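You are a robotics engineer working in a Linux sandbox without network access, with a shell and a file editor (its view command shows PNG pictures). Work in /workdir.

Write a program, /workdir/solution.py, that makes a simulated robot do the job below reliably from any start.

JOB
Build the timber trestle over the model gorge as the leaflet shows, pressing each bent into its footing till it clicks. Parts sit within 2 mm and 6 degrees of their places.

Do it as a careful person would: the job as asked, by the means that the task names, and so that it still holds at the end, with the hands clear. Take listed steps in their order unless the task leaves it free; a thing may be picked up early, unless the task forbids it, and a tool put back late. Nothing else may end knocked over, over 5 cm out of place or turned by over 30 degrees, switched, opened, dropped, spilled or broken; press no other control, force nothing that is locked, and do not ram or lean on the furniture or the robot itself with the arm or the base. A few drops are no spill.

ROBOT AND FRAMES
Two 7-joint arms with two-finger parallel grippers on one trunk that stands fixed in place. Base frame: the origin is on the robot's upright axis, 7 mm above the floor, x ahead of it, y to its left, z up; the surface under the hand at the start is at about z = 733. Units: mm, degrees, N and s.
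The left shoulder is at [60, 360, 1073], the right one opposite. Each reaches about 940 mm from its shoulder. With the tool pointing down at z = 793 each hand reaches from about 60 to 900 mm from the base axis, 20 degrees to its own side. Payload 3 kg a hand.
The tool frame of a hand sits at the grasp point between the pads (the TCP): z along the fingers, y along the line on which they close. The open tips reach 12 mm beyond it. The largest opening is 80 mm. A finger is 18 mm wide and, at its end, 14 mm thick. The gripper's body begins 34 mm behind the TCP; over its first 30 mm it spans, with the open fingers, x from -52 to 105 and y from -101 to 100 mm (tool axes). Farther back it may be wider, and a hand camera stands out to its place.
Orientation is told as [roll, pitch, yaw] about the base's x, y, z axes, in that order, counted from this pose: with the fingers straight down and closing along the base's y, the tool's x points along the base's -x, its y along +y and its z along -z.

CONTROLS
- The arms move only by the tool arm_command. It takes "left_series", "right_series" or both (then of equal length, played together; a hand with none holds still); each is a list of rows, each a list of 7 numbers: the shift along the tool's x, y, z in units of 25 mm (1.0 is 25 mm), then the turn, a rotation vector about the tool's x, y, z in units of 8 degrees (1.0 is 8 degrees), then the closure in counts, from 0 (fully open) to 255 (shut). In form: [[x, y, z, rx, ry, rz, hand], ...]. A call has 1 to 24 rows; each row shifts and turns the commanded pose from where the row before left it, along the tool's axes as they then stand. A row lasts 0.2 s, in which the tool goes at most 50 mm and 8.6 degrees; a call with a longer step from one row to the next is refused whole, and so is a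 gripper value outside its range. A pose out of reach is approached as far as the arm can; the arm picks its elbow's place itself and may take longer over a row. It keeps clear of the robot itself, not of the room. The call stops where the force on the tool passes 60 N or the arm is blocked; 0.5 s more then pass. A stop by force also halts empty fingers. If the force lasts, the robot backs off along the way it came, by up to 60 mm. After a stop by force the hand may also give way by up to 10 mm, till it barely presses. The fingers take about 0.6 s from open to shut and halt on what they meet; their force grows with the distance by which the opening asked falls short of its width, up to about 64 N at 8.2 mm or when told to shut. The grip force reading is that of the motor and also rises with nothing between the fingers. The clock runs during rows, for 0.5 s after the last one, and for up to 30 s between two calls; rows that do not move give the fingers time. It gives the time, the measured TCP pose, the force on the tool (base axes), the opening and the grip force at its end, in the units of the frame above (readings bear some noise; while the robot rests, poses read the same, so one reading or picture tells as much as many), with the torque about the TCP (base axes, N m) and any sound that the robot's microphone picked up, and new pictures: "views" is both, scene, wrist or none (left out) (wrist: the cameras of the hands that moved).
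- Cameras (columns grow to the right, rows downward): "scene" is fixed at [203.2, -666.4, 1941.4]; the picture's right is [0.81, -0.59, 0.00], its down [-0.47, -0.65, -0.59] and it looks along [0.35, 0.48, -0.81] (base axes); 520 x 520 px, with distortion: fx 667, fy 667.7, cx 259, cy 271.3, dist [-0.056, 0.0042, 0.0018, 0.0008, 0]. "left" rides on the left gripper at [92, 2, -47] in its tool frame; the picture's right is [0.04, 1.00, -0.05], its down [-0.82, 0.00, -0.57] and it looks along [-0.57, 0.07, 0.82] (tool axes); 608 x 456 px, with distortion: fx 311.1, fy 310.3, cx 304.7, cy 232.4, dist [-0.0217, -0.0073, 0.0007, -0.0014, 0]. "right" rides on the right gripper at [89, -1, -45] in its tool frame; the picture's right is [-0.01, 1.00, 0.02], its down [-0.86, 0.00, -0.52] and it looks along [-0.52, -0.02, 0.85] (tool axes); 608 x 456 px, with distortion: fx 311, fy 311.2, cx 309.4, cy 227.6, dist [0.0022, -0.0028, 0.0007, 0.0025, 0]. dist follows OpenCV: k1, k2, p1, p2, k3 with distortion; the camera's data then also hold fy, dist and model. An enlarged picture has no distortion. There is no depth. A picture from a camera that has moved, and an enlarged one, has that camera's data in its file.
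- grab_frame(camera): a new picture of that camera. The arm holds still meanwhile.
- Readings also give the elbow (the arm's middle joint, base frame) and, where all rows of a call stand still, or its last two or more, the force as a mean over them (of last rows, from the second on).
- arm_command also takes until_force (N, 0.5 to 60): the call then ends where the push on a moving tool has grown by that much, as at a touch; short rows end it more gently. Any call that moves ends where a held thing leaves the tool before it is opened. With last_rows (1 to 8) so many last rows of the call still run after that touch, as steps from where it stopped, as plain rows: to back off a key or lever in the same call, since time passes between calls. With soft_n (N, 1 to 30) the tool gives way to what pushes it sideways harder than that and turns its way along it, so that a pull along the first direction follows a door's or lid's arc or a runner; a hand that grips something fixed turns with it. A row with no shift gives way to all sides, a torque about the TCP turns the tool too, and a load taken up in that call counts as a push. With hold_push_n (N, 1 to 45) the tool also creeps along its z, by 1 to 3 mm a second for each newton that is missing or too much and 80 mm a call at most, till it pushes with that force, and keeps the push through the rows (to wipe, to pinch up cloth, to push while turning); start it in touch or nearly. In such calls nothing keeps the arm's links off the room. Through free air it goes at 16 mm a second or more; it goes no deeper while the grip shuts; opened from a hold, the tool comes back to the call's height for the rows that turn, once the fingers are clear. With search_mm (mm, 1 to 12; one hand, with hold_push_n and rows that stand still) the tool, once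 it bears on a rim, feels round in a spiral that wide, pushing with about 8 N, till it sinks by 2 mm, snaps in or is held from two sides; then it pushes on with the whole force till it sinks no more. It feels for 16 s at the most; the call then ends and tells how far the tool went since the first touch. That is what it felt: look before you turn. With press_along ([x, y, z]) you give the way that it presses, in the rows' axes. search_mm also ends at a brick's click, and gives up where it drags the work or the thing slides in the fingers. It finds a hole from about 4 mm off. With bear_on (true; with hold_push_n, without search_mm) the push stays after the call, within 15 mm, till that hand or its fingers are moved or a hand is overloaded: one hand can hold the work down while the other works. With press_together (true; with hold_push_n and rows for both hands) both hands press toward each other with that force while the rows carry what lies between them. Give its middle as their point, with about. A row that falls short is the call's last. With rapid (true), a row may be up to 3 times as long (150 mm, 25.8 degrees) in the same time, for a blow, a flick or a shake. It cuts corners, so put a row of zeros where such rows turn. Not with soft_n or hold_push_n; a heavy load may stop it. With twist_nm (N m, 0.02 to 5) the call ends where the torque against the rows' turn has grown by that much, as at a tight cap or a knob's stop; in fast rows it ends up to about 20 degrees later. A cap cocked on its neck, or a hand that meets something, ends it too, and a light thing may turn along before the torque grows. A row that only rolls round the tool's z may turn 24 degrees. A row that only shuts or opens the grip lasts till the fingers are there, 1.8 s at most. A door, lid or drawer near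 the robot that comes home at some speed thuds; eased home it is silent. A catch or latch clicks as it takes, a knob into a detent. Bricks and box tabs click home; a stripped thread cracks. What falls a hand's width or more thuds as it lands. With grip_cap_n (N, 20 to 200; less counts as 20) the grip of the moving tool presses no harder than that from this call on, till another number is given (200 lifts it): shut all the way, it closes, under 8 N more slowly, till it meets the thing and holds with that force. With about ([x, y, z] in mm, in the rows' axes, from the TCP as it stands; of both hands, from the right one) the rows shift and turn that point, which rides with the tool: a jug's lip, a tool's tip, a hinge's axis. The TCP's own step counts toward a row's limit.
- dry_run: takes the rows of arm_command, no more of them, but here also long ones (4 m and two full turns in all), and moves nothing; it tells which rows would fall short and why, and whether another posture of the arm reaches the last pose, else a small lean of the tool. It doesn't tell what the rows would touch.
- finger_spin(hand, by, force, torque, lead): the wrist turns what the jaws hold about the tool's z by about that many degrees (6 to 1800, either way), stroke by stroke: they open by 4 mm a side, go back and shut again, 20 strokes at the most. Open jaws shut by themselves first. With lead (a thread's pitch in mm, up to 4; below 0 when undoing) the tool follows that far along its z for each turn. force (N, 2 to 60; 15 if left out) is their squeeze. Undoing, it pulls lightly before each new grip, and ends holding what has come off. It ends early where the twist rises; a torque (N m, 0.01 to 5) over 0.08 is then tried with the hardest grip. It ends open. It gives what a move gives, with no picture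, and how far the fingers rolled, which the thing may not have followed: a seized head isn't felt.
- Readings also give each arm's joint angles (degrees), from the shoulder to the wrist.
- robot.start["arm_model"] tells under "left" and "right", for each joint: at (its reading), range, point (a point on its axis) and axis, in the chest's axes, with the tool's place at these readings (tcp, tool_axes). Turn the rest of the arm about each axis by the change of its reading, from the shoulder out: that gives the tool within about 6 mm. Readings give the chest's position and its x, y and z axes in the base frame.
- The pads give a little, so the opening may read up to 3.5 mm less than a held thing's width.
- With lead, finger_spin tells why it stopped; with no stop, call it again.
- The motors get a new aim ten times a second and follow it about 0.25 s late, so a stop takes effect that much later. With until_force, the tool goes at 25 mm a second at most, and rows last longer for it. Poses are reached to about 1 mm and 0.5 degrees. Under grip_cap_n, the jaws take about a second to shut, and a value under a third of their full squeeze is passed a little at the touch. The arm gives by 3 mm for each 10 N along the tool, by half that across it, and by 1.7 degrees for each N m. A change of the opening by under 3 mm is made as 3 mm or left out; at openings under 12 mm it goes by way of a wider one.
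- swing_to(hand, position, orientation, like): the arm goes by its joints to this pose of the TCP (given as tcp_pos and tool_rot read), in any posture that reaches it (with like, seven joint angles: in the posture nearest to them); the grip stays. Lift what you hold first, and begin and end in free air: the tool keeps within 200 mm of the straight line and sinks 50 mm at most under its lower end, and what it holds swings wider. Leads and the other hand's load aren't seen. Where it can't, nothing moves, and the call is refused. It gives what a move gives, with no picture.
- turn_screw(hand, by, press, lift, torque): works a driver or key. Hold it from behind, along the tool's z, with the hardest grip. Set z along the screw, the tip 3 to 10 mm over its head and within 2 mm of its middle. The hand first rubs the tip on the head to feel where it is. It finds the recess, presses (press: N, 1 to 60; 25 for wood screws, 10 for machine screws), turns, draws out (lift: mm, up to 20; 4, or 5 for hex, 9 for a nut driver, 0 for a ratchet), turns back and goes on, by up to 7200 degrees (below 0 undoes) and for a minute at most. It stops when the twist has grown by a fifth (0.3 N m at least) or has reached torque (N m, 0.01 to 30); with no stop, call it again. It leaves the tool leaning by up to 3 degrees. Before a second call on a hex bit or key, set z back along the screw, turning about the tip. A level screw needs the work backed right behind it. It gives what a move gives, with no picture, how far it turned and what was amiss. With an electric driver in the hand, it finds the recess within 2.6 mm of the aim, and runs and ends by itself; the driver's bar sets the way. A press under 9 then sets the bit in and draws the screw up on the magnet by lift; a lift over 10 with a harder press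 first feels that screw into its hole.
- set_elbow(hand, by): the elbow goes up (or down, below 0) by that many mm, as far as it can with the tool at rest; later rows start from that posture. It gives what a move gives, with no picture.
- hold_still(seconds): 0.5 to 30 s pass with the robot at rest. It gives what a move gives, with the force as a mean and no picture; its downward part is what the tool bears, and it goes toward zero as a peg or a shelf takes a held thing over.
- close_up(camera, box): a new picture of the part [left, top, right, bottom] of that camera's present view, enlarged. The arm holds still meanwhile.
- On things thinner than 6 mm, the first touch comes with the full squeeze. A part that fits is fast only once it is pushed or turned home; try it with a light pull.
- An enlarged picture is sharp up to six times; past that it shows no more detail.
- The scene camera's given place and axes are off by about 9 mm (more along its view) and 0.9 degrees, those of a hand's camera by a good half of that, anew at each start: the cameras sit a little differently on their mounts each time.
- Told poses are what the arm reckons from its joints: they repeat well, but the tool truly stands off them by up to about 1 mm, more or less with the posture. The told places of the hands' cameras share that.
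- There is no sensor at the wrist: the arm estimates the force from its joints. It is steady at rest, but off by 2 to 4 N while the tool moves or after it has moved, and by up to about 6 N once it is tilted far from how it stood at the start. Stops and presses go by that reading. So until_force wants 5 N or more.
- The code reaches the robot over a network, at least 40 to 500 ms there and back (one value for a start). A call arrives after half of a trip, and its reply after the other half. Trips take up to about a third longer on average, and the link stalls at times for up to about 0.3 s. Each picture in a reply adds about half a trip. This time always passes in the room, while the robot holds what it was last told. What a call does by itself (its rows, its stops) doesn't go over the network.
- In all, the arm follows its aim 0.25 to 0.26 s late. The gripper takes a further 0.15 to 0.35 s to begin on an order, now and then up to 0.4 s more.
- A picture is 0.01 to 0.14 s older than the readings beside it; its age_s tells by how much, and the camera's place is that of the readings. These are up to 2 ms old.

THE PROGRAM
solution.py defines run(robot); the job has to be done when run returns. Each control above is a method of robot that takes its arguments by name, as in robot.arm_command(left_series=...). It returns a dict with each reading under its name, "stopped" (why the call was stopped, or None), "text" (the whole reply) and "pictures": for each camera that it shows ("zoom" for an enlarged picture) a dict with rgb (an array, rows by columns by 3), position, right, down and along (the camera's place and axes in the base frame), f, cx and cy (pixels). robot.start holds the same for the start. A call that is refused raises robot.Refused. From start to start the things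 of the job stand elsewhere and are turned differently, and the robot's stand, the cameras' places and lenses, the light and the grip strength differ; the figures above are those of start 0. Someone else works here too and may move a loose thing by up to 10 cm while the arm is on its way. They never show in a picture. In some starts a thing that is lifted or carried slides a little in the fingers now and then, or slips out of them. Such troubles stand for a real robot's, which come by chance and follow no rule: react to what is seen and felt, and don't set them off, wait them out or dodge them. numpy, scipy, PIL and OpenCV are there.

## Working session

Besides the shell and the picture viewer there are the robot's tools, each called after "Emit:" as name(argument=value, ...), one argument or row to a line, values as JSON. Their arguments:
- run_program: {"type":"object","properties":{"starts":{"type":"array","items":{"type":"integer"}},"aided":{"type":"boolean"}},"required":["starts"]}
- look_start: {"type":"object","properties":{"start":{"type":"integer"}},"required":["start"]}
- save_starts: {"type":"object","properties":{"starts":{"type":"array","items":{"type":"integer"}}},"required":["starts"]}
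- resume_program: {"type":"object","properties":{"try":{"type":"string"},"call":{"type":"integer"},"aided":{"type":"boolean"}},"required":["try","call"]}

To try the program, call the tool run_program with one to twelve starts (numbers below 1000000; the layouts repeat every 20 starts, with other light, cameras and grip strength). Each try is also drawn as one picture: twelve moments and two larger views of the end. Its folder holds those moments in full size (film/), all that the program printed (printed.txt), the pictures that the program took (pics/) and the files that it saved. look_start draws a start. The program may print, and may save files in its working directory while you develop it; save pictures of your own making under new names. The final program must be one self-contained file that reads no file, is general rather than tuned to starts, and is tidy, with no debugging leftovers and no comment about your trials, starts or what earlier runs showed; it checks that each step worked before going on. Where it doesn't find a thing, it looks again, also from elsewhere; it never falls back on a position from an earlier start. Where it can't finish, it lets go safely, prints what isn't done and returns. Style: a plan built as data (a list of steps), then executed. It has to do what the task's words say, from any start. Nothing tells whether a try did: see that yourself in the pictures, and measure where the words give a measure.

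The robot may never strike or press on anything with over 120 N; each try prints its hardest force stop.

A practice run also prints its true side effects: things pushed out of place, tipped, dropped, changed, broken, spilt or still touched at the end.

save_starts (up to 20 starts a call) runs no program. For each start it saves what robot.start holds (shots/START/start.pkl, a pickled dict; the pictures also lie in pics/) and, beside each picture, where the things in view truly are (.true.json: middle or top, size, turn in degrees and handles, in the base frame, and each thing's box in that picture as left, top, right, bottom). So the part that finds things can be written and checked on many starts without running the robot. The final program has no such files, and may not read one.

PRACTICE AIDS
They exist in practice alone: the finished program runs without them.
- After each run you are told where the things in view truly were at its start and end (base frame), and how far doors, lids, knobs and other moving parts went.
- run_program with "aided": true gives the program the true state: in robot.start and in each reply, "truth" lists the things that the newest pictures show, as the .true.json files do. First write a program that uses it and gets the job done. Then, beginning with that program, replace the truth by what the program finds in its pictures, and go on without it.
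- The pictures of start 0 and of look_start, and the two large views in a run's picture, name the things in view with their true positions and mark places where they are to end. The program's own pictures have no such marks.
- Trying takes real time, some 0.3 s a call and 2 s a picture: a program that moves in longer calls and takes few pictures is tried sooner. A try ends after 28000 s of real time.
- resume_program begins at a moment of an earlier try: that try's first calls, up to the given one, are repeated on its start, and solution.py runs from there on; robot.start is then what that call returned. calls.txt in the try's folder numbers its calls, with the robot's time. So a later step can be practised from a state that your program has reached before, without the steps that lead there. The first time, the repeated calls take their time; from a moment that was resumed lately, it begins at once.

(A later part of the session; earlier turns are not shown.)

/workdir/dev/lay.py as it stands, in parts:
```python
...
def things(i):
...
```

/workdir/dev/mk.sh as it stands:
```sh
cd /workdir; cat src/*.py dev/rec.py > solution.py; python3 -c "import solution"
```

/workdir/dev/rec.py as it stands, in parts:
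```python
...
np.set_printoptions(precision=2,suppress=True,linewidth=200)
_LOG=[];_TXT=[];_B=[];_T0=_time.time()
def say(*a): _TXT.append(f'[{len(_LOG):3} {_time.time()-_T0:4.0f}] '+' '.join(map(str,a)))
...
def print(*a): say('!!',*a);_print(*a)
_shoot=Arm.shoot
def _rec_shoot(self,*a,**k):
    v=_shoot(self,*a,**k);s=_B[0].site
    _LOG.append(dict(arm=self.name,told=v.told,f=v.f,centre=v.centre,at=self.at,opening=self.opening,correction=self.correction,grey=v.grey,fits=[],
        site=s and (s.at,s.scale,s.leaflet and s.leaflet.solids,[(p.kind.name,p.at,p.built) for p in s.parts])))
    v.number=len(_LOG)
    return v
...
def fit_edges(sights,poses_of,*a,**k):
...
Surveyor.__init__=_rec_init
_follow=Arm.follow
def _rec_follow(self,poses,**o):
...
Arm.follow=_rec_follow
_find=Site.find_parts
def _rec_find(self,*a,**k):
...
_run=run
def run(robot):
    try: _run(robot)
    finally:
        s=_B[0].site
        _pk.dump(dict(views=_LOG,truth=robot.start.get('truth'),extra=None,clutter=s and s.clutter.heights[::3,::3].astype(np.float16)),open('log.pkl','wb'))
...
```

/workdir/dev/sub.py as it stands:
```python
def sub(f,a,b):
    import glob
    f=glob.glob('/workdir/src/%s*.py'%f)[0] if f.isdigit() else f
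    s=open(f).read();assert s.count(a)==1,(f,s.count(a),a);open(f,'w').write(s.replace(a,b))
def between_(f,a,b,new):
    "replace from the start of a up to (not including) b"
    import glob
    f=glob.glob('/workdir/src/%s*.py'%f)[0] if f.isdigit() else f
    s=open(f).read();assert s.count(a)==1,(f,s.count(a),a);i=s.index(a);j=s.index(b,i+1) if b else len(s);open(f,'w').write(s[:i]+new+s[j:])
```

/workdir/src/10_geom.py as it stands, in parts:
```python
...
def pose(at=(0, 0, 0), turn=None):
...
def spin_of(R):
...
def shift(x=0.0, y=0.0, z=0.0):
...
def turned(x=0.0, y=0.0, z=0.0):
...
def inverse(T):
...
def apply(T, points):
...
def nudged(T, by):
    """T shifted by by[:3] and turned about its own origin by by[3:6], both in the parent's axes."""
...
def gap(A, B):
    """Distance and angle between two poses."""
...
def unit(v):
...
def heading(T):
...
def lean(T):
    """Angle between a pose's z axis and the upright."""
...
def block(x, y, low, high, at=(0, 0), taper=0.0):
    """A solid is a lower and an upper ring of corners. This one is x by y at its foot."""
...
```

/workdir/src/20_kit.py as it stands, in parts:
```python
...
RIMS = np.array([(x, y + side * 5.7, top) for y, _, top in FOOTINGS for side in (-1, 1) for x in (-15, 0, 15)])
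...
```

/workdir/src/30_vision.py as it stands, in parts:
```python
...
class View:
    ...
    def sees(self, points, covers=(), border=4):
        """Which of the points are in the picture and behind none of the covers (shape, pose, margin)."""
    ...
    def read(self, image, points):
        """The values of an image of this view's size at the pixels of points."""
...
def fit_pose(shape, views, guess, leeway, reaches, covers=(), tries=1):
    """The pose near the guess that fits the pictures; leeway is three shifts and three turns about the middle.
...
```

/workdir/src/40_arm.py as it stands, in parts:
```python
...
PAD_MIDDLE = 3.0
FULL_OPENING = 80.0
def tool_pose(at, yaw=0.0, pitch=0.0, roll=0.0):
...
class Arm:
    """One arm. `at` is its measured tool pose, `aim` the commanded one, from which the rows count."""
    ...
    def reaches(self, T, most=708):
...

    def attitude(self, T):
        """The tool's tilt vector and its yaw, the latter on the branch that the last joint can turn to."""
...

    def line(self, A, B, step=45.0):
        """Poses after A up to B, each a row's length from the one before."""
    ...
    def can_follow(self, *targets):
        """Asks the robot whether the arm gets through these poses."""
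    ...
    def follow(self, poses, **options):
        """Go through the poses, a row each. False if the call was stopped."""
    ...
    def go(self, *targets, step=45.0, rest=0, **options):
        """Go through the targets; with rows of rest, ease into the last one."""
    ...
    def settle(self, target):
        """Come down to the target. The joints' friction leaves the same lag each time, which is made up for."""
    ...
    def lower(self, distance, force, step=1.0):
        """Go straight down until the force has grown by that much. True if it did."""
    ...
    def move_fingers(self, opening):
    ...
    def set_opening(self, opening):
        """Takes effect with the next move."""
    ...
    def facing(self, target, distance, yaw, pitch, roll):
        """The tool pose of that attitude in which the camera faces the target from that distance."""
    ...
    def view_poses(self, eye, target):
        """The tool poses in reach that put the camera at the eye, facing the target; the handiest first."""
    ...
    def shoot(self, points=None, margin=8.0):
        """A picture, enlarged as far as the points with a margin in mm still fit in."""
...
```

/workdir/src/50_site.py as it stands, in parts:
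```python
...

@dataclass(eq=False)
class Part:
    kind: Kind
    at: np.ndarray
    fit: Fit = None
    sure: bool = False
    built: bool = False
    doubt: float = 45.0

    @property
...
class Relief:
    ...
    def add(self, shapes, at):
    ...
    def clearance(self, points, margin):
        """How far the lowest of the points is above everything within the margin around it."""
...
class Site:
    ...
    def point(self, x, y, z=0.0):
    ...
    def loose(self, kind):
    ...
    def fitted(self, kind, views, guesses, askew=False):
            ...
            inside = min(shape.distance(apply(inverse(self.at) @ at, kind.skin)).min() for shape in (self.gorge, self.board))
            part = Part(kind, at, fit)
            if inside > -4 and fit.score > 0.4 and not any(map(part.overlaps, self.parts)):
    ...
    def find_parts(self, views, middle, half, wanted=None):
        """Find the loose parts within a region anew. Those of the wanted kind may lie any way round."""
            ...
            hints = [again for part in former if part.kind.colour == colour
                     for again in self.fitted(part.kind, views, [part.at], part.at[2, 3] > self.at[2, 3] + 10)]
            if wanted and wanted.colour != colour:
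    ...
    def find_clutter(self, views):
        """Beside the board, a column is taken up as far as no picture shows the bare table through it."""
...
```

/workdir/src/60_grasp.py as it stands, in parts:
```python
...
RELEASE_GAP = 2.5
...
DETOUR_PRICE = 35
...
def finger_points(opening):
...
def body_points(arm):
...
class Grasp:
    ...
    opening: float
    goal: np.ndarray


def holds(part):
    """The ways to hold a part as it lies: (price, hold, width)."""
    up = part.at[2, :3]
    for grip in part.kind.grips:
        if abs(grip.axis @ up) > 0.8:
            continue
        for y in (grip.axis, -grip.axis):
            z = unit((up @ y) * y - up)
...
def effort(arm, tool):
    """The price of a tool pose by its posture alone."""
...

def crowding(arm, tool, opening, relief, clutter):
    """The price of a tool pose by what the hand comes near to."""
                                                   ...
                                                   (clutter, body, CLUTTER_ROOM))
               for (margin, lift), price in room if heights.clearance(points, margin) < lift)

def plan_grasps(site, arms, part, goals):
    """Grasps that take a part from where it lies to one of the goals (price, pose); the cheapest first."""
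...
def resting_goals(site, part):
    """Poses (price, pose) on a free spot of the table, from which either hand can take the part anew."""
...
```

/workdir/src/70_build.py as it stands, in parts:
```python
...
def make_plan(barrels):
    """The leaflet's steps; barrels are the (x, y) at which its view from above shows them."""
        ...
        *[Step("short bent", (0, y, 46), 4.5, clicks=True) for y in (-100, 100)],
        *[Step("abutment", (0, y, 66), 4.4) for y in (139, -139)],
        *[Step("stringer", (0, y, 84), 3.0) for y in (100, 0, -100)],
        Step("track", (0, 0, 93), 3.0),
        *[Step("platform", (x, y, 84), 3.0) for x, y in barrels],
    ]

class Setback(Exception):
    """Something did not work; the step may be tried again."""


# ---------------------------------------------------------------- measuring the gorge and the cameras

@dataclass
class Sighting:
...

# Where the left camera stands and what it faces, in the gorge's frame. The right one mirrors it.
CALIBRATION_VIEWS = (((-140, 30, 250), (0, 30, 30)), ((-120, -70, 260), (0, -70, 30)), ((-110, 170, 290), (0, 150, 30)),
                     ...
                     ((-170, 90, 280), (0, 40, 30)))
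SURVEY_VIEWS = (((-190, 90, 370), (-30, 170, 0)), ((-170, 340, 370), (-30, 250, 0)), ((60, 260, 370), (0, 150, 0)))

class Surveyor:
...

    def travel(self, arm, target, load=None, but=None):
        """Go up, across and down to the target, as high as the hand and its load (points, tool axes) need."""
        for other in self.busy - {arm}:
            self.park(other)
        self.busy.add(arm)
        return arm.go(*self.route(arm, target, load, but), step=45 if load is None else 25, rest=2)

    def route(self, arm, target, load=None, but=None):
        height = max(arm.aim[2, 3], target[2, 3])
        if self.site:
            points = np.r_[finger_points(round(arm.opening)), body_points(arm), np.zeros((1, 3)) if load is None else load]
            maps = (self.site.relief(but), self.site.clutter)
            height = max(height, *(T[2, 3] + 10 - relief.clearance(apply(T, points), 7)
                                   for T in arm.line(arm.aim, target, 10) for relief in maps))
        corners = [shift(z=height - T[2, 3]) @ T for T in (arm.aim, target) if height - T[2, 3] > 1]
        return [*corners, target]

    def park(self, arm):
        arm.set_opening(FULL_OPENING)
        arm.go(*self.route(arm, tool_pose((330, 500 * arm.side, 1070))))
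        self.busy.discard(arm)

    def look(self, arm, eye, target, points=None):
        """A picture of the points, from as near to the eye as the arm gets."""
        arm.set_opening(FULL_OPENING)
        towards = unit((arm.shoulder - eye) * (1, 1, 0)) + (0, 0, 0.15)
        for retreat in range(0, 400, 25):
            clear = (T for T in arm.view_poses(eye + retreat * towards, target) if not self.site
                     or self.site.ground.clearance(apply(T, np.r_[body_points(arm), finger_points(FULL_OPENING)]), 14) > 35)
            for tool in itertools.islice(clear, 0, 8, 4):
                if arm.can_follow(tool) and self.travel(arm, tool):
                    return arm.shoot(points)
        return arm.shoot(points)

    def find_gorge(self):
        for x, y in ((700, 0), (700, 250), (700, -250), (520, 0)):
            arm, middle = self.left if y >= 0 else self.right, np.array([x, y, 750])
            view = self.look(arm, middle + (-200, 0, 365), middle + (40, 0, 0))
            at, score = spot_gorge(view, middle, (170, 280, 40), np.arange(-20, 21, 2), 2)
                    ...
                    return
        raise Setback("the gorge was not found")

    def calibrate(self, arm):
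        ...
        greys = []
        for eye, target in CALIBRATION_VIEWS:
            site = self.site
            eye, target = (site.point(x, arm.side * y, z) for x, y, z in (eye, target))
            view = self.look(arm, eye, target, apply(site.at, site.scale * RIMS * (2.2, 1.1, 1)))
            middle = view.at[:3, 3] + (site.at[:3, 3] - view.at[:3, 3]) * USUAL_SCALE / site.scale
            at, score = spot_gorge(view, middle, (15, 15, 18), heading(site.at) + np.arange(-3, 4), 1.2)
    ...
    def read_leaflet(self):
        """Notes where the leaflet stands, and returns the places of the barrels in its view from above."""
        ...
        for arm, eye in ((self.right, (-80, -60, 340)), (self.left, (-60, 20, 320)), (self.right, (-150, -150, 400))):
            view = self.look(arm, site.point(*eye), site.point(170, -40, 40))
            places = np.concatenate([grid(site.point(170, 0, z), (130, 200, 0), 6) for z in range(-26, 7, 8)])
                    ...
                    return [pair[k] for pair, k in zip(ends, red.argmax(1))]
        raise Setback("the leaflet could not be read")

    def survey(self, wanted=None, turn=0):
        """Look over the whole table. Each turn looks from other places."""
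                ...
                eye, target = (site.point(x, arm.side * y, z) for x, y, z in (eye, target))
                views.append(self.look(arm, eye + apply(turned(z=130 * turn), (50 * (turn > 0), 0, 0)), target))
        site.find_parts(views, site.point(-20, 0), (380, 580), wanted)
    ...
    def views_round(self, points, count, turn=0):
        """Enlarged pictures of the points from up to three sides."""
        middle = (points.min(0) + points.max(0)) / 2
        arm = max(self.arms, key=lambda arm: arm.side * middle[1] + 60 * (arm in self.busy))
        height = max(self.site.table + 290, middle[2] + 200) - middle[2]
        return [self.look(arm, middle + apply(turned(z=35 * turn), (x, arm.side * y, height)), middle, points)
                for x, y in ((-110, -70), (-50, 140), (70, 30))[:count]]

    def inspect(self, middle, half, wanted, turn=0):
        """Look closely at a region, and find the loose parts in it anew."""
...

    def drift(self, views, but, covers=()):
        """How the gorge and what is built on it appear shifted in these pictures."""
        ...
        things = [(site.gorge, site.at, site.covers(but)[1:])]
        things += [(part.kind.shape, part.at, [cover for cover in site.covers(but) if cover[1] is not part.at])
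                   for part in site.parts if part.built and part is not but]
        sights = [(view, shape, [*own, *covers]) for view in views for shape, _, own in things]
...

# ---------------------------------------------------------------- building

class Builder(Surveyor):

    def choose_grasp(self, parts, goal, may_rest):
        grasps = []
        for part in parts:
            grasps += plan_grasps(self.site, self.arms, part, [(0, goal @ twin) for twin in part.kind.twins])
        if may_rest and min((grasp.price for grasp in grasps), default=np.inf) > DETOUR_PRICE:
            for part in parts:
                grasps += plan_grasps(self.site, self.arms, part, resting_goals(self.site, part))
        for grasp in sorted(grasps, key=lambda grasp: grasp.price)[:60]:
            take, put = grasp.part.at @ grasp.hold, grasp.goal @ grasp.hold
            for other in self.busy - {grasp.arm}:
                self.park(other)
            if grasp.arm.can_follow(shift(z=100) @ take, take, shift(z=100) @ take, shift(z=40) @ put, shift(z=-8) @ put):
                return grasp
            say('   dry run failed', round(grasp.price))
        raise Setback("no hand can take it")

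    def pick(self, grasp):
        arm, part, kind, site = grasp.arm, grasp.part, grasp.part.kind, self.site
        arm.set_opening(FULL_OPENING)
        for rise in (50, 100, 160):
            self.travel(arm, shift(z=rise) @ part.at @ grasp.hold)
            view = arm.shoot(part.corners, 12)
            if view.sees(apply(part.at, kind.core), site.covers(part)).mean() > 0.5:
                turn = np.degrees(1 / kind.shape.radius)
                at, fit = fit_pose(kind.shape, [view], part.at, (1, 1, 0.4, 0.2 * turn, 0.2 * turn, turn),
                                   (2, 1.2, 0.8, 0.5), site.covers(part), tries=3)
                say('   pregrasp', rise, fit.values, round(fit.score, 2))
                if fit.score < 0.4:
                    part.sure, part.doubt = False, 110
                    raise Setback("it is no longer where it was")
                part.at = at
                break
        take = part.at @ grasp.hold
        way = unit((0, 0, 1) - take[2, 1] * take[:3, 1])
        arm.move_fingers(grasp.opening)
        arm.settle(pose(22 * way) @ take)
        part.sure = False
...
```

```bash
cd /workdir && python3 - <<'EOF'
exec(open('dev/sub.py').read())
sub('50','''    fit: Fit = None
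    sure''','''    fit: Fit = None
    askew: bool = False
    sure''')
sub('50','part = Part(kind, at, fit)','part = Part(kind, at, fit, askew)')
sub('50','part.at[2, 3] > self.at[2, 3] + 10)]','part.askew)]')
sub('50','    doubt: float = 45.0','    doubt: float = NEAR')
sub('50','''@dataclass(eq=False)
class Part:
''','''# How far round its last known place a part is looked for: at first, and once it has been moved or dropped.
NEAR, FAR = 45.0, 125.0


@dataclass(eq=False)
class Part:
    """askew: it need not lie flat; sure: its pose is known from close by; doubt: NEAR or FAR."""
''')
sub('70','''(0, y, 84), 3.0) for y in (100''','''(0, y, 84), 3.5) for y in (100''')
sub('70','''(x, y, 84), 3.0)''','''(x, y, 84), 3.5)''')
sub('70','''(0, 0, 93), 3.0)''','''(0, 0, 93), 3.0)''')
sub('70','''66), 4.4)''','''66), 4.5)''')
between_('70','# Where the left camera stands','SURVEY_VIEWS','''# The left hand's views, which the right one mirrors. For calibrating: the y on the gorge that the camera faces,
# and the tool's yaw, pitch and roll. For surveying: where the camera stands and what it faces, in the gorge's frame.
CALIBRATION_VIEWS = ((30, -45, 14, 0), (-100, 0, 0, 0), (30, 0, -10, -22), (30, 40, -15, 0), (180, 0, 0, 0),
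                     (30, 0, 0, 0), (30, -20, 10, 15))
''')
between_('70','''    def travel(''','''    def find_gorge''','''    def travel(self, arm, target, load=None, but=None):
        """Go up, across and down to the target, as high as the hand and its load (points, tool axes) need."""
        self.make_room(arm)
        self.busy.add(arm)
        return arm.go(*self.route(arm, target, load, but), step=45 if load is None else 25, rest=3)

    def route(self, arm, target, load=None, but=None):
        height = max(arm.aim[2, 3], target[2, 3])
        if self.site:
            points = np.r_[finger_points(round(arm.opening)), body_points(arm), np.zeros((1, 3)) if load is None else load]
            relief = self.site.relief(but)
            np.maximum(np.maximum(relief.heights, self.site.clutter.heights), self.site.point(0, 0, 76)[2], relief.heights)
            height = max(height, *(T[2, 3] + 12 - relief.clearance(apply(T, points), 7) for T in arm.line(arm.aim, target, 10)))
        corners = [shift(z=height - T[2, 3]) @ T for T in (arm.aim, target) if height - T[2, 3] > 1]
        return [*corners, target]

    def make_room(self, arm=None):
        """Take every arm but this one off to its own side."""
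        for other in self.busy - {arm}:
            other.go(*self.route(other, tool_pose((330, 500 * other.side, 1070))))
            self.busy.discard(other)

    def look(self, arm, tools, points=None):
        """A picture of the points from the first of the tool poses that the arm gets to."""
        arm.set_opening(FULL_OPENING)
        hand = np.r_[body_points(arm), finger_points(FULL_OPENING)]
        for tool in tools:
            clear = not self.site or self.site.ground.clearance(apply(tool, hand), 14) > 35
            if clear and arm.reaches(tool, 695) and arm.can_follow(tool) and self.travel(arm, tool):
                break
        return arm.shoot(points)

    def look_from(self, arm, eye, target, points=None):
        tools = (tool for retreat in arm.retreats(eye) for tool in arm.view_poses(eye + retreat, target)[:8:4])
        return self.look(arm, tools, points)

''')
sub('40','''    def attitude(''','''    def retreats(self, point):
        """Ever longer shifts that bring the point towards the arm."""
        return np.outer(np.arange(0, 400, 25), unit((self.shoulder - point) * (1, 1, 0)) + (0, 0, 0.15))

    def attitude(''')
sub('70','view = self.look(arm, middle + (-200','view = self.look_from(arm, middle + (-200')
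sub('70','''        for eye, target in CALIBRATION_VIEWS:
            site = self.site
            eye, target = (site.point(x, arm.side * y, z) for x, y, z in (eye, target))
            view = self.look(arm, eye, target, apply(site.at, site.scale * RIMS * (2.2, 1.1, 1)))
''','''        for y, yaw, pitch, roll in CALIBRATION_VIEWS:
            site = self.site
            tool = arm.facing(site.point(0, arm.side * y, 30), 250, arm.side * yaw, pitch, arm.side * roll)
            view = self.look(arm, (pose(retreat) @ tool for retreat in arm.retreats(tool[:3, 3])),
                             apply(site.at, site.scale * RIMS * (2.2, 1.1, 1)))
''')
sub('70','self.look(arm, site.point(*eye)','self.look_from(arm, site.point(*eye)')
sub('70','self.look(arm, eye + apply','self.look_from(arm, eye + apply')
sub('70','self.look(arm, middle + apply','self.look_from(arm, middle + apply')
sub('70','60 * (arm in self.busy)','300 * (arm in self.busy)')
between_('70','    def inspect(','    def drift(','''    def inspect(self, part, turn):
        """Look closely at where a part is believed to be, and find the loose parts there anew."""
        site, middle, half = self.site, part.middle, part.kind.shape.radius + part.doubt
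        points = block(2 * half, 2 * half, site.table, max(site.table + 40, middle[2]), middle).reshape(-1, 3)
        found = site.find_parts(self.views_round(points, 3, turn), middle, (half, half), part.kind)
        for other in found:
            other.sure = (other.kind.colour == part.kind.colour and part.doubt == NEAR and other.fit.score > 0.55 - 0.03 * turn
                          and np.abs(other.middle - middle)[:2].max() < half - 5)
        if not any(other.kind is part.kind and (other.sure or part.doubt == FAR) for other in found):
            site.mistaken.append(part)

    def locate(self, kind):
        """The loose parts of a kind whose poses are known from close by."""
        site = self.site
        for turn in range(8):
            part = max(site.loose(kind), key=site.belief, default=None)
            if sure := [part for part in site.loose(kind) if part.sure]:
                return sure
            if part and turn not in (3, 6):
                self.inspect(part, turn)
            else:
                self.survey(kind, turn + 1)
        raise Failure(f"no loose {kind.name} was found")

''')
sub('70','''class Setback(Exception):
    """Something did not work; the step may be tried again."""
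''','''class Setback(Exception):
    """Something did not work; the step may be tried again."""


class Failure(Exception):
    """The job cannot be finished."""
''')
sub('70','raise Setback("the gorge was','raise Failure("the gorge was')
sub('70','raise Setback("the leaflet could','raise Failure("the leaflet could')
sub('70','''        things += [(part.kind.shape, part.at, [cover for cover in site.covers(but) if cover[1] is not part.at])
''','''        things += [(part.kind.shape, part.at, [(site.gorge, site.at, -0.4), *(c for c in things[0][2] if c[1] is not part.at)])
''')
between_('70','# ---------------------------------------------------------------- building',None,'')
open('src/80_build.py','w').write('''# ---------------------------------------------------------------- building

# Shifts (away from the camera, sideways) with which a part is offered to its place, one after the other.
OFFERS = ((0, 0), (0, 0), (0.8, 0), (-0.8, 0), (0, 0.7), (0, -0.7))


class Builder(Surveyor):
    """Takes the parts and builds them in."""

    def __init__(self, robot):
        super().__init__(robot)
        self.failed_takes = []

    def choose_grasp(self, parts, goal, may_rest):
        grasps = []
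        for part in parts:
            grasps += plan_grasps(self.site, self.arms, part, [(0, goal @ twin) for twin in part.kind.twins])
        if may_rest and min((grasp.price for grasp in grasps), default=np.inf) > DETOUR_PRICE:
            for part in parts:
                grasps += plan_grasps(self.site, self.arms, part, resting_goals(self.site, part))
        for grasp in grasps:
            grasp.price += sum(20 * np.all(np.less(gap(grasp.take, take), (3, 12))) for take in self.failed_takes)
        for grasp in sorted(grasps, key=lambda grasp: grasp.price)[:60]:
            above, put = shift(z=100) @ grasp.take, grasp.goal @ grasp.hold
            self.make_room(grasp.arm)
            if grasp.arm.can_follow(above, grasp.take, above, shift(z=40) @ put, shift(z=-8) @ put):
                return grasp
            say('   dry run failed', round(grasp.price))
        for part in parts:
            part.sure = False
        raise Setback("no hand can take it")

    def look_again(self, grasp):
        """From just above a part, check that it is still there and refine its pose."""
        arm, part, kind, covers = grasp.arm, grasp.part, grasp.part.kind, self.site.covers(grasp.part)
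        arm.set_opening(FULL_OPENING)
        for rise in (50, 100, 160):
            self.travel(arm, shift(z=rise) @ grasp.take)
            view = arm.shoot(part.corners, 12)
            if view.sees(apply(part.at, kind.core), covers).mean() > 0.2:
                turn = np.degrees(1 / kind.shape.radius)
                at, fit = fit_pose(kind.shape, [view], part.at, (1, 1, 0.3, 0.2 * turn, 0.2 * turn, turn),
                                   (2.5, 1.5, 1, 0.6), covers, tries=3)
                say('   pregrasp', rise, fit.values[:6], round(fit.score, 2))
                if fit.score < 0.45:
                    part.doubt = FAR
                    raise Setback("it is no longer where it was")
                part.at = at
                return

    def pick(self, grasp):
        arm = grasp.arm
        grasp.part.sure = False
        self.look_again(grasp)
        take = grasp.take
        way = unit((0, 0, 1) - take[2, 1] * take[:3, 1])
        arm.move_fingers(grasp.opening)
        arm.settle(pose(22 * way) @ take)
        self.failed_takes.append(take)
        if not arm.go(pose(-22 * way) @ arm.aim, step=4, rest=1, until_force=9):
            arm.go(pose(50 * way) @ arm.aim)
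            raise Setback("the fingers met something")
        say('   at grasp', apply(inverse(take), arm.at[:3, 3]))
        arm.move_fingers(0)
        say('   closed', arm.opening, round(grasp.width, 1), arm.force)
        if not grasp.holds():
            arm.move_fingers(max(grasp.opening, arm.opening + 2 * RELEASE_GAP))
            arm.go(pose(50 * way) @ arm.aim, step=15)
            raise Setback("the fingers did not close on it")
        self.failed_takes.pop()
        grasp.hold = grasp.hold @ pose(apply(inverse(take), arm.at[:3, 3]) * (1, 0, 1))
        arm.go(shift(z=14) @ arm.aim, step=4)
        self.check_hold(grasp)

    @staticmethod
    def check_hold(grasp):
        """Keeps track of a carried part; if it is gone, it will be looked for below the hand."""
        grasp.part.at = grasp.arm.at @ inverse(grasp.hold)
        if grasp.arm.stopped:
            grasp.arm.move_fingers(0)
        if not grasp.holds():
            grasp.part.doubt = FAR
            raise Setback("it slipped out of the fingers")

    def carry(self, grasp, rise):
        """Bring a part over its goal, with room to spare in case it turns in the fingers."""
        part = grasp.part
        load = apply(inverse(grasp.hold), part.kind.skin)
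        load = np.concatenate([apply(turned(y=angle), load) for angle in (-6, 6)])
        for _ in range(3):
            arrived = self.travel(grasp.arm, shift(z=rise + part.kind.shape.radius / 10) @ grasp.goal @ grasp.hold, load, part)
            self.check_hold(grasp)
            if arrived:
                return
        raise Setback("the way was blocked")

    def see_hold(self, grasp):
        """Measure how the part sits in the fingers. Returns the picture."""
        arm, part, kind = grasp.arm, grasp.part, grasp.part.kind
        self.check_hold(grasp)
        view = arm.shoot(part.corners, 30)
        pivot, turn = arm.at @ shift(z=PAD_MIDDLE), np.degrees(1 / min(kind.shape.radius, 40))
        back = inverse(grasp.hold @ shift(z=PAD_MIDDLE))
        best = None
        for start in np.random.default_rng(0).normal(size=(40, 6)) * np.linspace(0, 5, 40)[:, None] * (1, 0, 1.5, 0.3, 1.5, 0):
            fit = fit_edges([(view, kind.shape, self.site.covers(part))],
                            lambda values: [inverse(view.at) @ pivot @ nudged(np.eye(4), values) @ back],
                            (1.0, 0.4, 0.5, 0.6, turn, 0.5), (2.5, 1.5, 1, 0.6, 0.4), start)
            best = fit if best is None or fit.score > best.score + 0.04 else best
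            if best.score > 0.7:
                break
        say('   in hand', best.values, round(best.score, 2), best.counts)
        if best.score > 0.35:
            grasp.hold = inverse(shift(z=PAD_MIDDLE) @ nudged(np.eye(4), best.values) @ back)
        part.at = arm.at @ inverse(grasp.hold)
        return view

    @staticmethod
    def release(grasp):
        arm = grasp.arm
        grasp.part.at = arm.at @ inverse(grasp.hold)
        arm.move_fingers(max(grasp.width, arm.opening) + 2 * RELEASE_GAP)
        arm.follow([shift(z=rise) @ arm.aim for rise in (3, 8, 14, 22, 34, 50)])

    def set_down(self, grasp):
        """Put a part on the table."""
        self.carry(grasp, 14)
        self.see_hold(grasp)
        grasp.arm.settle(shift(z=4) @ grasp.goal @ grasp.hold)
        grasp.arm.lower(14, 5)
        self.release(grasp)
        grasp.part.askew = False

    def let_go(self, grasp):
        """Lower whatever the hand still has onto a free spot, however it hangs in the fingers."""
        arm = grasp.arm
        tools = [goal @ grasp.hold for _, goal in resting_goals(self.site, grasp.part)] or [arm.aim]
        tool = min(tools, key=lambda tool: effort(arm, tool) + gap(tool, arm.aim)[1] / 10)
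        self.travel(arm, shift(z=30) @ tool, apply(inverse(grasp.hold), grasp.part.kind.skin) + (0, 0, 15), grasp.part)
        arm.lower(42, 5)
        self.release(grasp)
        grasp.part.doubt = NEAR

    def line_up(self, grasp, height, offer):
        """Bring a part to a height over its goal, as the camera sees the two. Returns the tool's pose at the goal."""
        arm, part = grasp.arm, grasp.part
        for _ in range(5):
            view = self.see_hold(grasp)
            target = self.drift([view], part, [(part.kind.hull, part.at, 0.5)]) @ grasp.goal @ grasp.hold
            target = pose(apply(turned(z=arm.attitude(target)[2]), (*offer, 0))) @ target
            off = part.at[:3, 3] - (shift(z=height) @ target @ inverse(grasp.hold))[:3, 3]
            if np.all(np.abs(off) < (0.4, 0.4, 1.2)) and gap(target, arm.at)[1] < 40 / part.kind.shape.radius:
                break
            if effort(arm, target) + crowding(arm, shift(z=1.5) @ target, grasp.width, self.site.relief(part)) == np.inf:
                raise Setback("it has slid too far in the fingers")
            if gap(target, arm.at)[1] > 2:
                arm.go(shift(z=height + 12) @ target, step=5)
            arm.settle(shift(z=height) @ target)
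        return target

    def seat(self, grasp, step):
        """Lower a part until it has gone into its place, and press it home."""
        arm, depth = grasp.arm, step.depth * self.site.scale
        self.carry(grasp, depth + 8)
        for offer in OFFERS:
            target = self.line_up(grasp, depth + 2, offer)
            clicks = arm.clicks
            arm.lower(depth + 12, 6)
            say('   touch', arm.at[:3, 3] - target[:3, 3], spin_of(arm.at @ inverse(target)), arm.force, arm.clicks - clicks)
            for force, short in ((14, depth - 0.8), (32, depth - 2.2), (48, depth - 2.2))[:3 if step.clicks else 1]:
                if arm.clicks == clicks and arm.at[2, 3] - target[2, 3] < short:
                    arm.lower(force, force, 2)
                    say('   press', force, arm.at[:3, 3] - target[:3, 3], spin_of(arm.at @ inverse(target)), arm.force, arm.clicks - clicks, arm.opening)
            if arm.clicks > clicks if step.clicks else arm.at[2, 3] - target[2, 3] < depth - 1.3:
                self.release(grasp)
                return
            arm.go(shift(z=depth + 4) @ arm.aim, step=2)
            arm.settle(shift(z=depth + 2 + max(0, arm.at[2, 3] - target[2, 3] - 2 * depth - 4)) @ target)
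        raise Setback("it does not go in")

    def check_place(self, part, goal):
        """Look from two sides whether a part sits in its place."""
        kind, middle = part.kind, pose(part.kind.shape.middle)
        around = kind.shape.middle + (kind.hull.corners - kind.shape.middle) * (1 + 25 / kind.shape.radius)
        views = self.views_round(apply(goal, around), 2)
        drift = self.drift(views, part, [(kind.hull, goal, 0.5)])
        turn = np.degrees(1 / kind.shape.radius)
        at, part.fit = fit_pose(kind.shape, views, drift @ goal, (1, 1, 1, turn, turn, turn), (2, 1.2, 0.8, 0.5),
                                self.site.covers(part), tries=5)
        part.at, part.askew = inverse(drift) @ at, True
        distance, angle = gap(part.at @ middle, goal @ middle)
        say('   check', part.fit.values, round(part.fit.score, 2), round(distance, 2), round(angle, 1))
        if part.fit.score < 0.4 or distance > 1.7 or angle > min(5, 1.5 * turn + 0.8):
            raise Setback("it does not sit right")

    def build(self, step):
        site, kind = self.site, self.site.kinds[step.part]
        goal = site.at @ pose(site.scale * np.array(step.place))
        for attempt in range(10):
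            grasp = None
            try:
                grasp = self.choose_grasp(self.locate(kind), goal, attempt < 8)
                say(step, grasp.arm.name, 'price', round(grasp.price, 1), 'from', grasp.part.middle, round(lean(grasp.part.at)), grasp.arm.attitude(grasp.take), grasp.arm.attitude(grasp.goal @ grasp.hold), round(grasp.opening - grasp.width), 'to', grasp.goal[:3, 3])
                self.pick(grasp)
                if gap(grasp.goal, goal)[0] > 1:
                    self.set_down(grasp)
                    continue
                self.seat(grasp, step)
                if not step.clicks:
                    self.check_place(grasp.part, grasp.goal)
                grasp.part.at, grasp.part.built = grasp.goal, True
                return
            except Setback as setback:
                print(f"{step}: {setback}; trying again")
                if grasp and grasp.arm.closure == 255 and grasp.arm.opening > 1.5:
                    self.let_go(grasp)
        raise Failure(f"{step} could not be built in")


def run(robot):
    builder = Builder(robot)
    plan = ["the whole trestle"]
    try:
        builder.find_gorge()
        say('gorge', builder.site.at[:3, 3], heading(builder.site.at), builder.site.scale, [round(s.weight ** .5, 2) for s in builder.sightings], *[np.r_[a.correction[:3, 3], spin_of(a.correction)] for a in builder.arms])
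        plan = make_plan(builder.read_leaflet())
        builder.site.find_clutter(builder.survey())
        while plan:
            builder.build(plan[0])
            del plan[0]
        print("The trestle is built.")
    except (Failure, robot.Refused) as failure:
        print(f"Stopped, as {failure}. Not built in: {', '.join(map(str, plan))}.")
    builder.make_room()
''')
import os;os.rename('src/70_build.py','src/70_survey.py')
sub('60','''    goal: np.ndarray

''','''    goal: np.ndarray

    @property
    def take(self):
        return self.part.at @ self.hold

    def holds(self):
        return -3.6 < self.arm.opening - self.width < 2

''')
sub('60','def crowding(arm, tool, opening, relief, clutter):','def crowding(arm, tool, opening, relief, clutter=None):')
sub('60','in room if heights.clearance','in room if heights and heights.clearance')
# recorder
between_('dev/rec.py','_follow=Arm.follow','_find=Site','''_follow=Arm.follow;_note=Arm.note
def _rec_note(self,reply):
    _note(self,reply);self.text=reply['text'];self.heard=' '.join(l for l in self.text.splitlines() if l.startswith('heard'))
Arm.note=_rec_note
def _rec_follow(self,poses,**o):
    if _time.time()-_T0>_LIMIT and not _OUT: _OUT.append(1);raise Failure('DEV TIME LIMIT')
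    r=_follow(self,poses,**o)
    if self.stopped and 'as was asked' not in self.stopped or not self.stopped and (self.aim is self.at or gap(self.at,poses[-1])[0]>6) or self.heard and 'snap' not in self.heard or 'short' in self.text:
        say('   ** MOVE',self.name,self.stopped,self.heard,self.at[:3,3],poses[-1][:3,3],self.attitude(poses[-1]),self.force,self.opening,[l for l in self.text.splitlines() if 'short' in l])
    return r
Arm.follow=_rec_follow
''')
sub('dev/rec.py','_LOG=[];','_LIMIT=1800;_OUT=[];_LOG=[];')
sub('dev/rec.py','''    v=_shoot(self,*a,**k);s=_B[0].site
''','''    b=self.at;v=_shoot(self,*a,**k);s=_B[0].site
    if gap(b,self.at)[0]>.35: say('   ** moving in picture',gap(b,self.at))
''')
sub('dev/rec.py','fits=[],','fits=[],truth=_TR[-1],')
sub('dev/rec.py','''def run(robot):
''','''_TR=[None]
class _Proxy:
    def __init__(s,r): s.r=r
    def __getattr__(s,n): return getattr(s.r,n)
    def close_up(s,**k):
        x=s.r.close_up(**k);_TR.append(x.get('truth'));return x
def run(robot):
    robot=_Proxy(robot)
''')
EOF
sh dev/mk.sh; grep -n "self.park\|\.heard" src/*.py
```

```text
(no output)
```

Emit:
run_program(
  starts=[2,0,5,7],
  aided=true,
)

```text
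start 2: the program ran to its end; ended at 1251 s after 525 calls; force stops 0; side effects: none; picture: runs/013_start2/film.png
truly, at the start (base frame, mm): stone abutment middle [708.0, -310.0, 765.0], turned -70.0 degrees; fire barrel platform middle [538.0, 122.0, 766.0], turned -153.0 degrees; stone abutment middle [808.0, -241.0, 751.0], turned -136.0 degrees; fire barrel platform middle [497.0, 2.0, 752.0], turned -9.0 degrees; stringer span middle [542.0, -246.0, 762.0], turned -92.0 degrees; stringer span middle [600.0, -249.0, 762.0], turned -92.0 degrees; stringer span middle [657.0, -251.0, 762.0], turned -92.0 degrees; bridge track middle [581.0, -6.0, 769.0], turned -93.0 degrees; short trestle bent middle [595.0, 275.0, 777.0], turned -92.0 degrees; medium trestle bent middle [706.0, 221.0, 786.0], turned 88.0 degrees; tall trestle bent middle [599.0, 166.0, 793.0], turned 104.0 degrees; medium trestle bent middle [690.0, 256.0, 786.0], turned 78.0 degrees; short trestle bent middle [599.0, 246.0, 777.0], turned 87.0 degrees; model gorge middle [663.0, -10.0, 791.0], turned -92.0 degrees; trestle board middle [642.0, -9.0, 753.0], turned -92.0 degrees
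truly, at the end (base frame, mm): stone abutment middle [708.0, -310.0, 765.0], turned -70.0 degrees; fire barrel platform middle [539.0, 122.0, 766.0], turned -153.0 degrees; stone abutment middle [808.0, -241.0, 751.0], turned -136.0 degrees; fire barrel platform middle [500.0, 2.0, 752.0], turned -9.0 degrees; stringer span middle [543.0, -246.0, 762.0], turned -92.0 degrees; stringer span middle [600.0, -249.0, 762.0], turned -92.0 degrees; stringer span middle [657.0, -251.0, 762.0], turned -92.0 degrees; bridge track middle [581.0, -6.0, 769.0], turned -93.0 degrees; short trestle bent middle [595.0, 275.0, 777.0], turned -92.0 degrees; medium trestle bent middle [707.0, 221.0, 786.0], turned 88.0 degrees; tall trestle bent middle [454.0, -42.0, 746.0], turned 89.0 degrees; medium trestle bent middle [691.0, 256.0, 786.0], turned 78.0 degrees; short trestle bent middle [600.0, 246.0, 777.0], turned 87.0 degrees
solution.py:523: RuntimeWarning: Mean of empty slice.
  if reach > 1.2 and (outer := on_outline(view, shape, seen_as, pixels, normals)).mean() > 0.1:
  ret = ret.dtype.type(ret / rcount)
the middle tall bent: it does not go in; trying again
the middle tall bent: it does not go in; trying again
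the middle tall bent: no hand can take it; trying again
the middle tall bent: no hand can take it; trying again
the middle tall bent: no hand can take it; trying again
the middle tall bent: no hand can take it; trying again
the middle tall bent: no hand can take it; trying again
the middle tall bent: no hand can take it; trying again
the middle tall bent: no hand can take it; trying again
the middle tall bent: no hand can take it; trying again
Stopped, as the middle tall bent could not be built in. Not built in: the middle tall bent, the right medium bent, the left medium bent, the right short bent, the left short bent, the left abutment, the right abutment, the left stringer, the middle stringer, the right stringer, the middle track, the left platform, the right platform.

start 0: the program ran to its end; ended at 2245 s after 1215 calls; force stops 0; side effects: tr bent1 is still touched; picture: runs/013_start0/film.png
truly, at the start (base frame, mm): stone abutment middle [792.0, -232.0, 755.0], turned -142.0 degrees; fire barrel platform middle [490.0, -77.0, 742.0], turned -86.0 degrees; stone abutment middle [872.0, -280.0, 742.0], turned -152.0 degrees; fire barrel platform middle [536.0, -210.0, 742.0], turned -104.0 degrees; stringer span middle [631.0, -225.0, 752.0], turned -84.0 degrees; stringer span middle [685.0, -220.0, 752.0], turned -84.0 degrees; stringer span middle [739.0, -215.0, 752.0], turned -84.0 degrees; bridge track middle [635.0, 5.0, 758.0], turned -84.0 degrees; short trestle bent middle [598.0, 295.0, 765.0], turned 85.0 degrees; medium trestle bent middle [712.0, 248.0, 775.0], turned 93.0 degrees; tall trestle bent middle [621.0, 201.0, 781.0], turned 93.0 degrees; medium trestle bent middle [713.0, 301.0, 775.0], turned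 83.0 degrees; short trestle bent middle [615.0, 228.0, 765.0], turned 96.0 degrees; model gorge middle [713.0, 13.0, 779.0], turned -84.0 degrees; trestle board middle [692.0, 11.0, 743.0], turned -84.0 degrees
truly, at the end (base frame, mm): stone abutment middle [801.0, -236.0, 755.0], turned -142.0 degrees; fire barrel platform middle [490.0, -77.0, 742.0], turned -86.0 degrees; stone abutment middle [872.0, -280.0, 742.0], turned -152.0 degrees; fire barrel platform middle [536.0, -210.0, 742.0], turned -104.0 degrees; stringer span middle [640.0, -229.0, 752.0], turned -84.0 degrees; stringer span middle [693.0, -223.0, 752.0], turned -84.0 degrees; stringer span middle [747.0, -218.0, 752.0], turned -84.0 degrees; bridge track middle [643.0, 2.0, 758.0], turned -84.0 degrees; short trestle bent middle [607.0, 291.0, 765.0], turned 85.0 degrees; medium trestle bent middle [324.0, 500.0, 1048.0], turned 90.0 degrees; tall trestle bent middle [722.0, 9.0, 793.0], turned 96.0 degrees; medium trestle bent middle [727.0, -37.0, 799.0], turned 96.0 degrees; short trestle bent middle [624.0, 225.0, 765.0], turned 96.0 degrees
solution.py:523: RuntimeWarning: Mean of empty slice.
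  if reach > 1.2 and (outer := on_outline(view, shape, seen_as, pixels, normals)).mean() > 0.1:
  ret = ret.dtype.type(ret / rcount)
the left medium bent: it does not go in; trying again
the left medium bent: it does not go in; trying again
the left medium bent: it does not go in; trying again
the left medium bent: it does not go in; trying again
the left medium bent: it does not go in; trying again
the left medium bent: it does not go in; trying again
the left medium bent: it does not go in; trying again
Stopped, as DEV TIME LIMIT. Not built in: the left medium bent, the right short bent, the left short bent, the left abutment, the right abutment, the left stringer, the middle stringer, the right stringer, the middle track, the left platform, the right platform.

start 5: the program ran to its end; ended at 2059 s after 1083 calls; force stops 0; side effects: none; picture: runs/013_start5/film.png
truly, at the start (base frame, mm): stone abutment middle [704.0, -316.0, 743.0], turned 20.0 degrees; fire barrel platform middle [590.0, 9.0, 757.0], turned 7.0 degrees; stone abutment middle [774.0, -273.0, 757.0], turned 15.0 degrees; fire barrel platform middle [596.0, 131.0, 757.0], turned -120.0 degrees; stringer span middle [586.0, -204.0, 754.0], turned -96.0 degrees; stringer span middle [643.0, -210.0, 754.0], turned -96.0 degrees; stringer span middle [699.0, -217.0, 754.0], turned -96.0 degrees; bridge track middle [640.0, 32.0, 760.0], turned -96.0 degrees; short trestle bent middle [664.0, 282.0, 768.0], turned 97.0 degrees; medium trestle bent middle [785.0, 232.0, 778.0], turned 86.0 degrees; tall trestle bent middle [663.0, 221.0, 785.0], turned 84.0 degrees; medium trestle bent middle [791.0, 277.0, 778.0], turned 77.0 degrees; short trestle bent middle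 [674.0, 250.0, 768.0], turned 77.0 degrees; model gorge middle [722.0, 23.0, 782.0], turned -96.0 degrees; trestle board middle [700.0, 25.0, 745.0], turned -96.0 degrees; rail cleaner bottle middle [882.0, -369.0, 810.0], turned 49.0 degrees
truly, at the end (base frame, mm): stone abutment middle [708.0, -114.0, 821.0], turned -96.0 degrees; fire barrel platform middle [591.0, 8.0, 757.0], turned 7.0 degrees; stone abutment middle [737.0, 157.0, 821.0], turned 84.0 degrees; fire barrel platform middle [598.0, 131.0, 757.0], turned -120.0 degrees; stringer span middle [733.0, 119.0, 836.0], turned -97.0 degrees; stringer span middle [723.0, 22.0, 836.0], turned -96.0 degrees; stringer span middle [701.0, -217.0, 754.0], turned -96.0 degrees; bridge track middle [641.0, 31.0, 760.0], turned -96.0 degrees; short trestle bent middle [734.0, 119.0, 813.0], turned 83.0 degrees; medium trestle bent middle [728.0, 70.0, 803.0], turned 84.0 degrees; tall trestle bent middle [723.0, 22.0, 796.0], turned 84.0 degrees; medium trestle bent middle [718.0, -27.0, 803.0], turned 84.0 degrees; short trestle bent middle [712.0, -76.0, 813.0], turned 84.0 degrees; instant glue bottle middle [551.0, 485.0, 792.0], turned -102.0 degrees
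solution.py:523: RuntimeWarning: Mean of empty slice.
  if reach > 1.2 and (outer := on_outline(view, shape, seen_as, pixels, normals)).mean() > 0.1:
  ret = ret.dtype.type(ret / rcount)
the middle tall bent: it does not go in; trying again
the middle tall bent: it does not go in; trying again
the left medium bent: it does not go in; trying again
Stopped, as DEV TIME LIMIT. Not built in: the right stringer, the middle track, the left platform, the right platform.

start 7: the program ran to its end; ended at 1042 s after 443 calls; force stops 0; side effects: none; picture: runs/013_start7/film.png
truly, at the start (base frame, mm): stone abutment middle [845.0, -279.0, 750.0], turned 130.0 degrees; fire barrel platform middle [650.0, 370.0, 751.0], turned -27.0 degrees; stone abutment middle [822.0, -73.0, 763.0], turned 123.0 degrees; fire barrel platform middle [567.0, 151.0, 751.0], turned 152.0 degrees; stringer span middle [657.0, -203.0, 761.0], turned -84.0 degrees; stringer span middle [711.0, -197.0, 761.0], turned -84.0 degrees; stringer span middle [765.0, -191.0, 761.0], turned -84.0 degrees; bridge track middle [658.0, 27.0, 766.0], turned -84.0 degrees; short trestle bent middle [613.0, 268.0, 774.0], turned 111.0 degrees; medium trestle bent middle [721.0, 267.0, 783.0], turned 104.0 degrees; tall trestle bent middle [637.0, 187.0, 790.0], turned 91.0 degrees; medium trestle bent middle [737.0, 302.0, 783.0], turned 96.0 degrees; short trestle bent middle [613.0, 233.0, 774.0], turned 93.0 degrees; rail cleaner bottle middle [732.0, 452.0, 818.0], turned -83.0 degrees; model gorge middle [736.0, 35.0, 788.0], turned -84.0 degrees
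truly, at the end (base frame, mm): stone abutment middle [721.0, 165.0, 825.0], turned 96.0 degrees; fire barrel platform middle [650.0, 370.0, 751.0], turned -27.0 degrees; stone abutment middle [821.0, -73.0, 763.0], turned 123.0 degrees; fire barrel platform middle [567.0, 151.0, 751.0], turned 152.0 degrees; stringer span middle [657.0, -203.0, 761.0], turned -84.0 degrees; stringer span middle [711.0, -197.0, 761.0], turned -84.0 degrees; stringer span middle [764.0, -191.0, 761.0], turned -84.0 degrees; bridge track middle [658.0, 27.0, 766.0], turned -84.0 degrees; short trestle bent middle [725.0, 128.0, 817.0], turned 96.0 degrees; medium trestle bent middle [740.0, -11.0, 808.0], turned 96.0 degrees; tall trestle bent middle [735.0, 36.0, 801.0], turned 96.0 degrees; medium trestle bent middle [730.0, 82.0, 808.0], turned 96.0 degrees; short trestle bent middle [745.0, -57.0, 817.0], turned 96.0 degrees
solution.py:523: RuntimeWarning: Mean of empty slice.
  if reach > 1.2 and (outer := on_outline(view, shape, seen_as, pixels, normals)).mean() > 0.1:
  ret = ret.dtype.type(ret / rcount)
the right abutment: no hand can take it; trying again
the right abutment: no hand can take it; trying again
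the right abutment: no hand can take it; trying again
the right abutment: no hand can take it; trying again
the right abutment: no hand can take it; trying again
the right abutment: no hand can take it; trying again
the right abutment: no hand can take it; trying again
the right abutment: no hand can take it; trying again
the right abutment: no hand can take it; trying again
the right abutment: no hand can take it; trying again
Stopped, as the right abutment could not be built in. Not built in: the right abutment, the left stringer, the middle stringer, the right stringer, the middle track, the left platform, the right platform.
```

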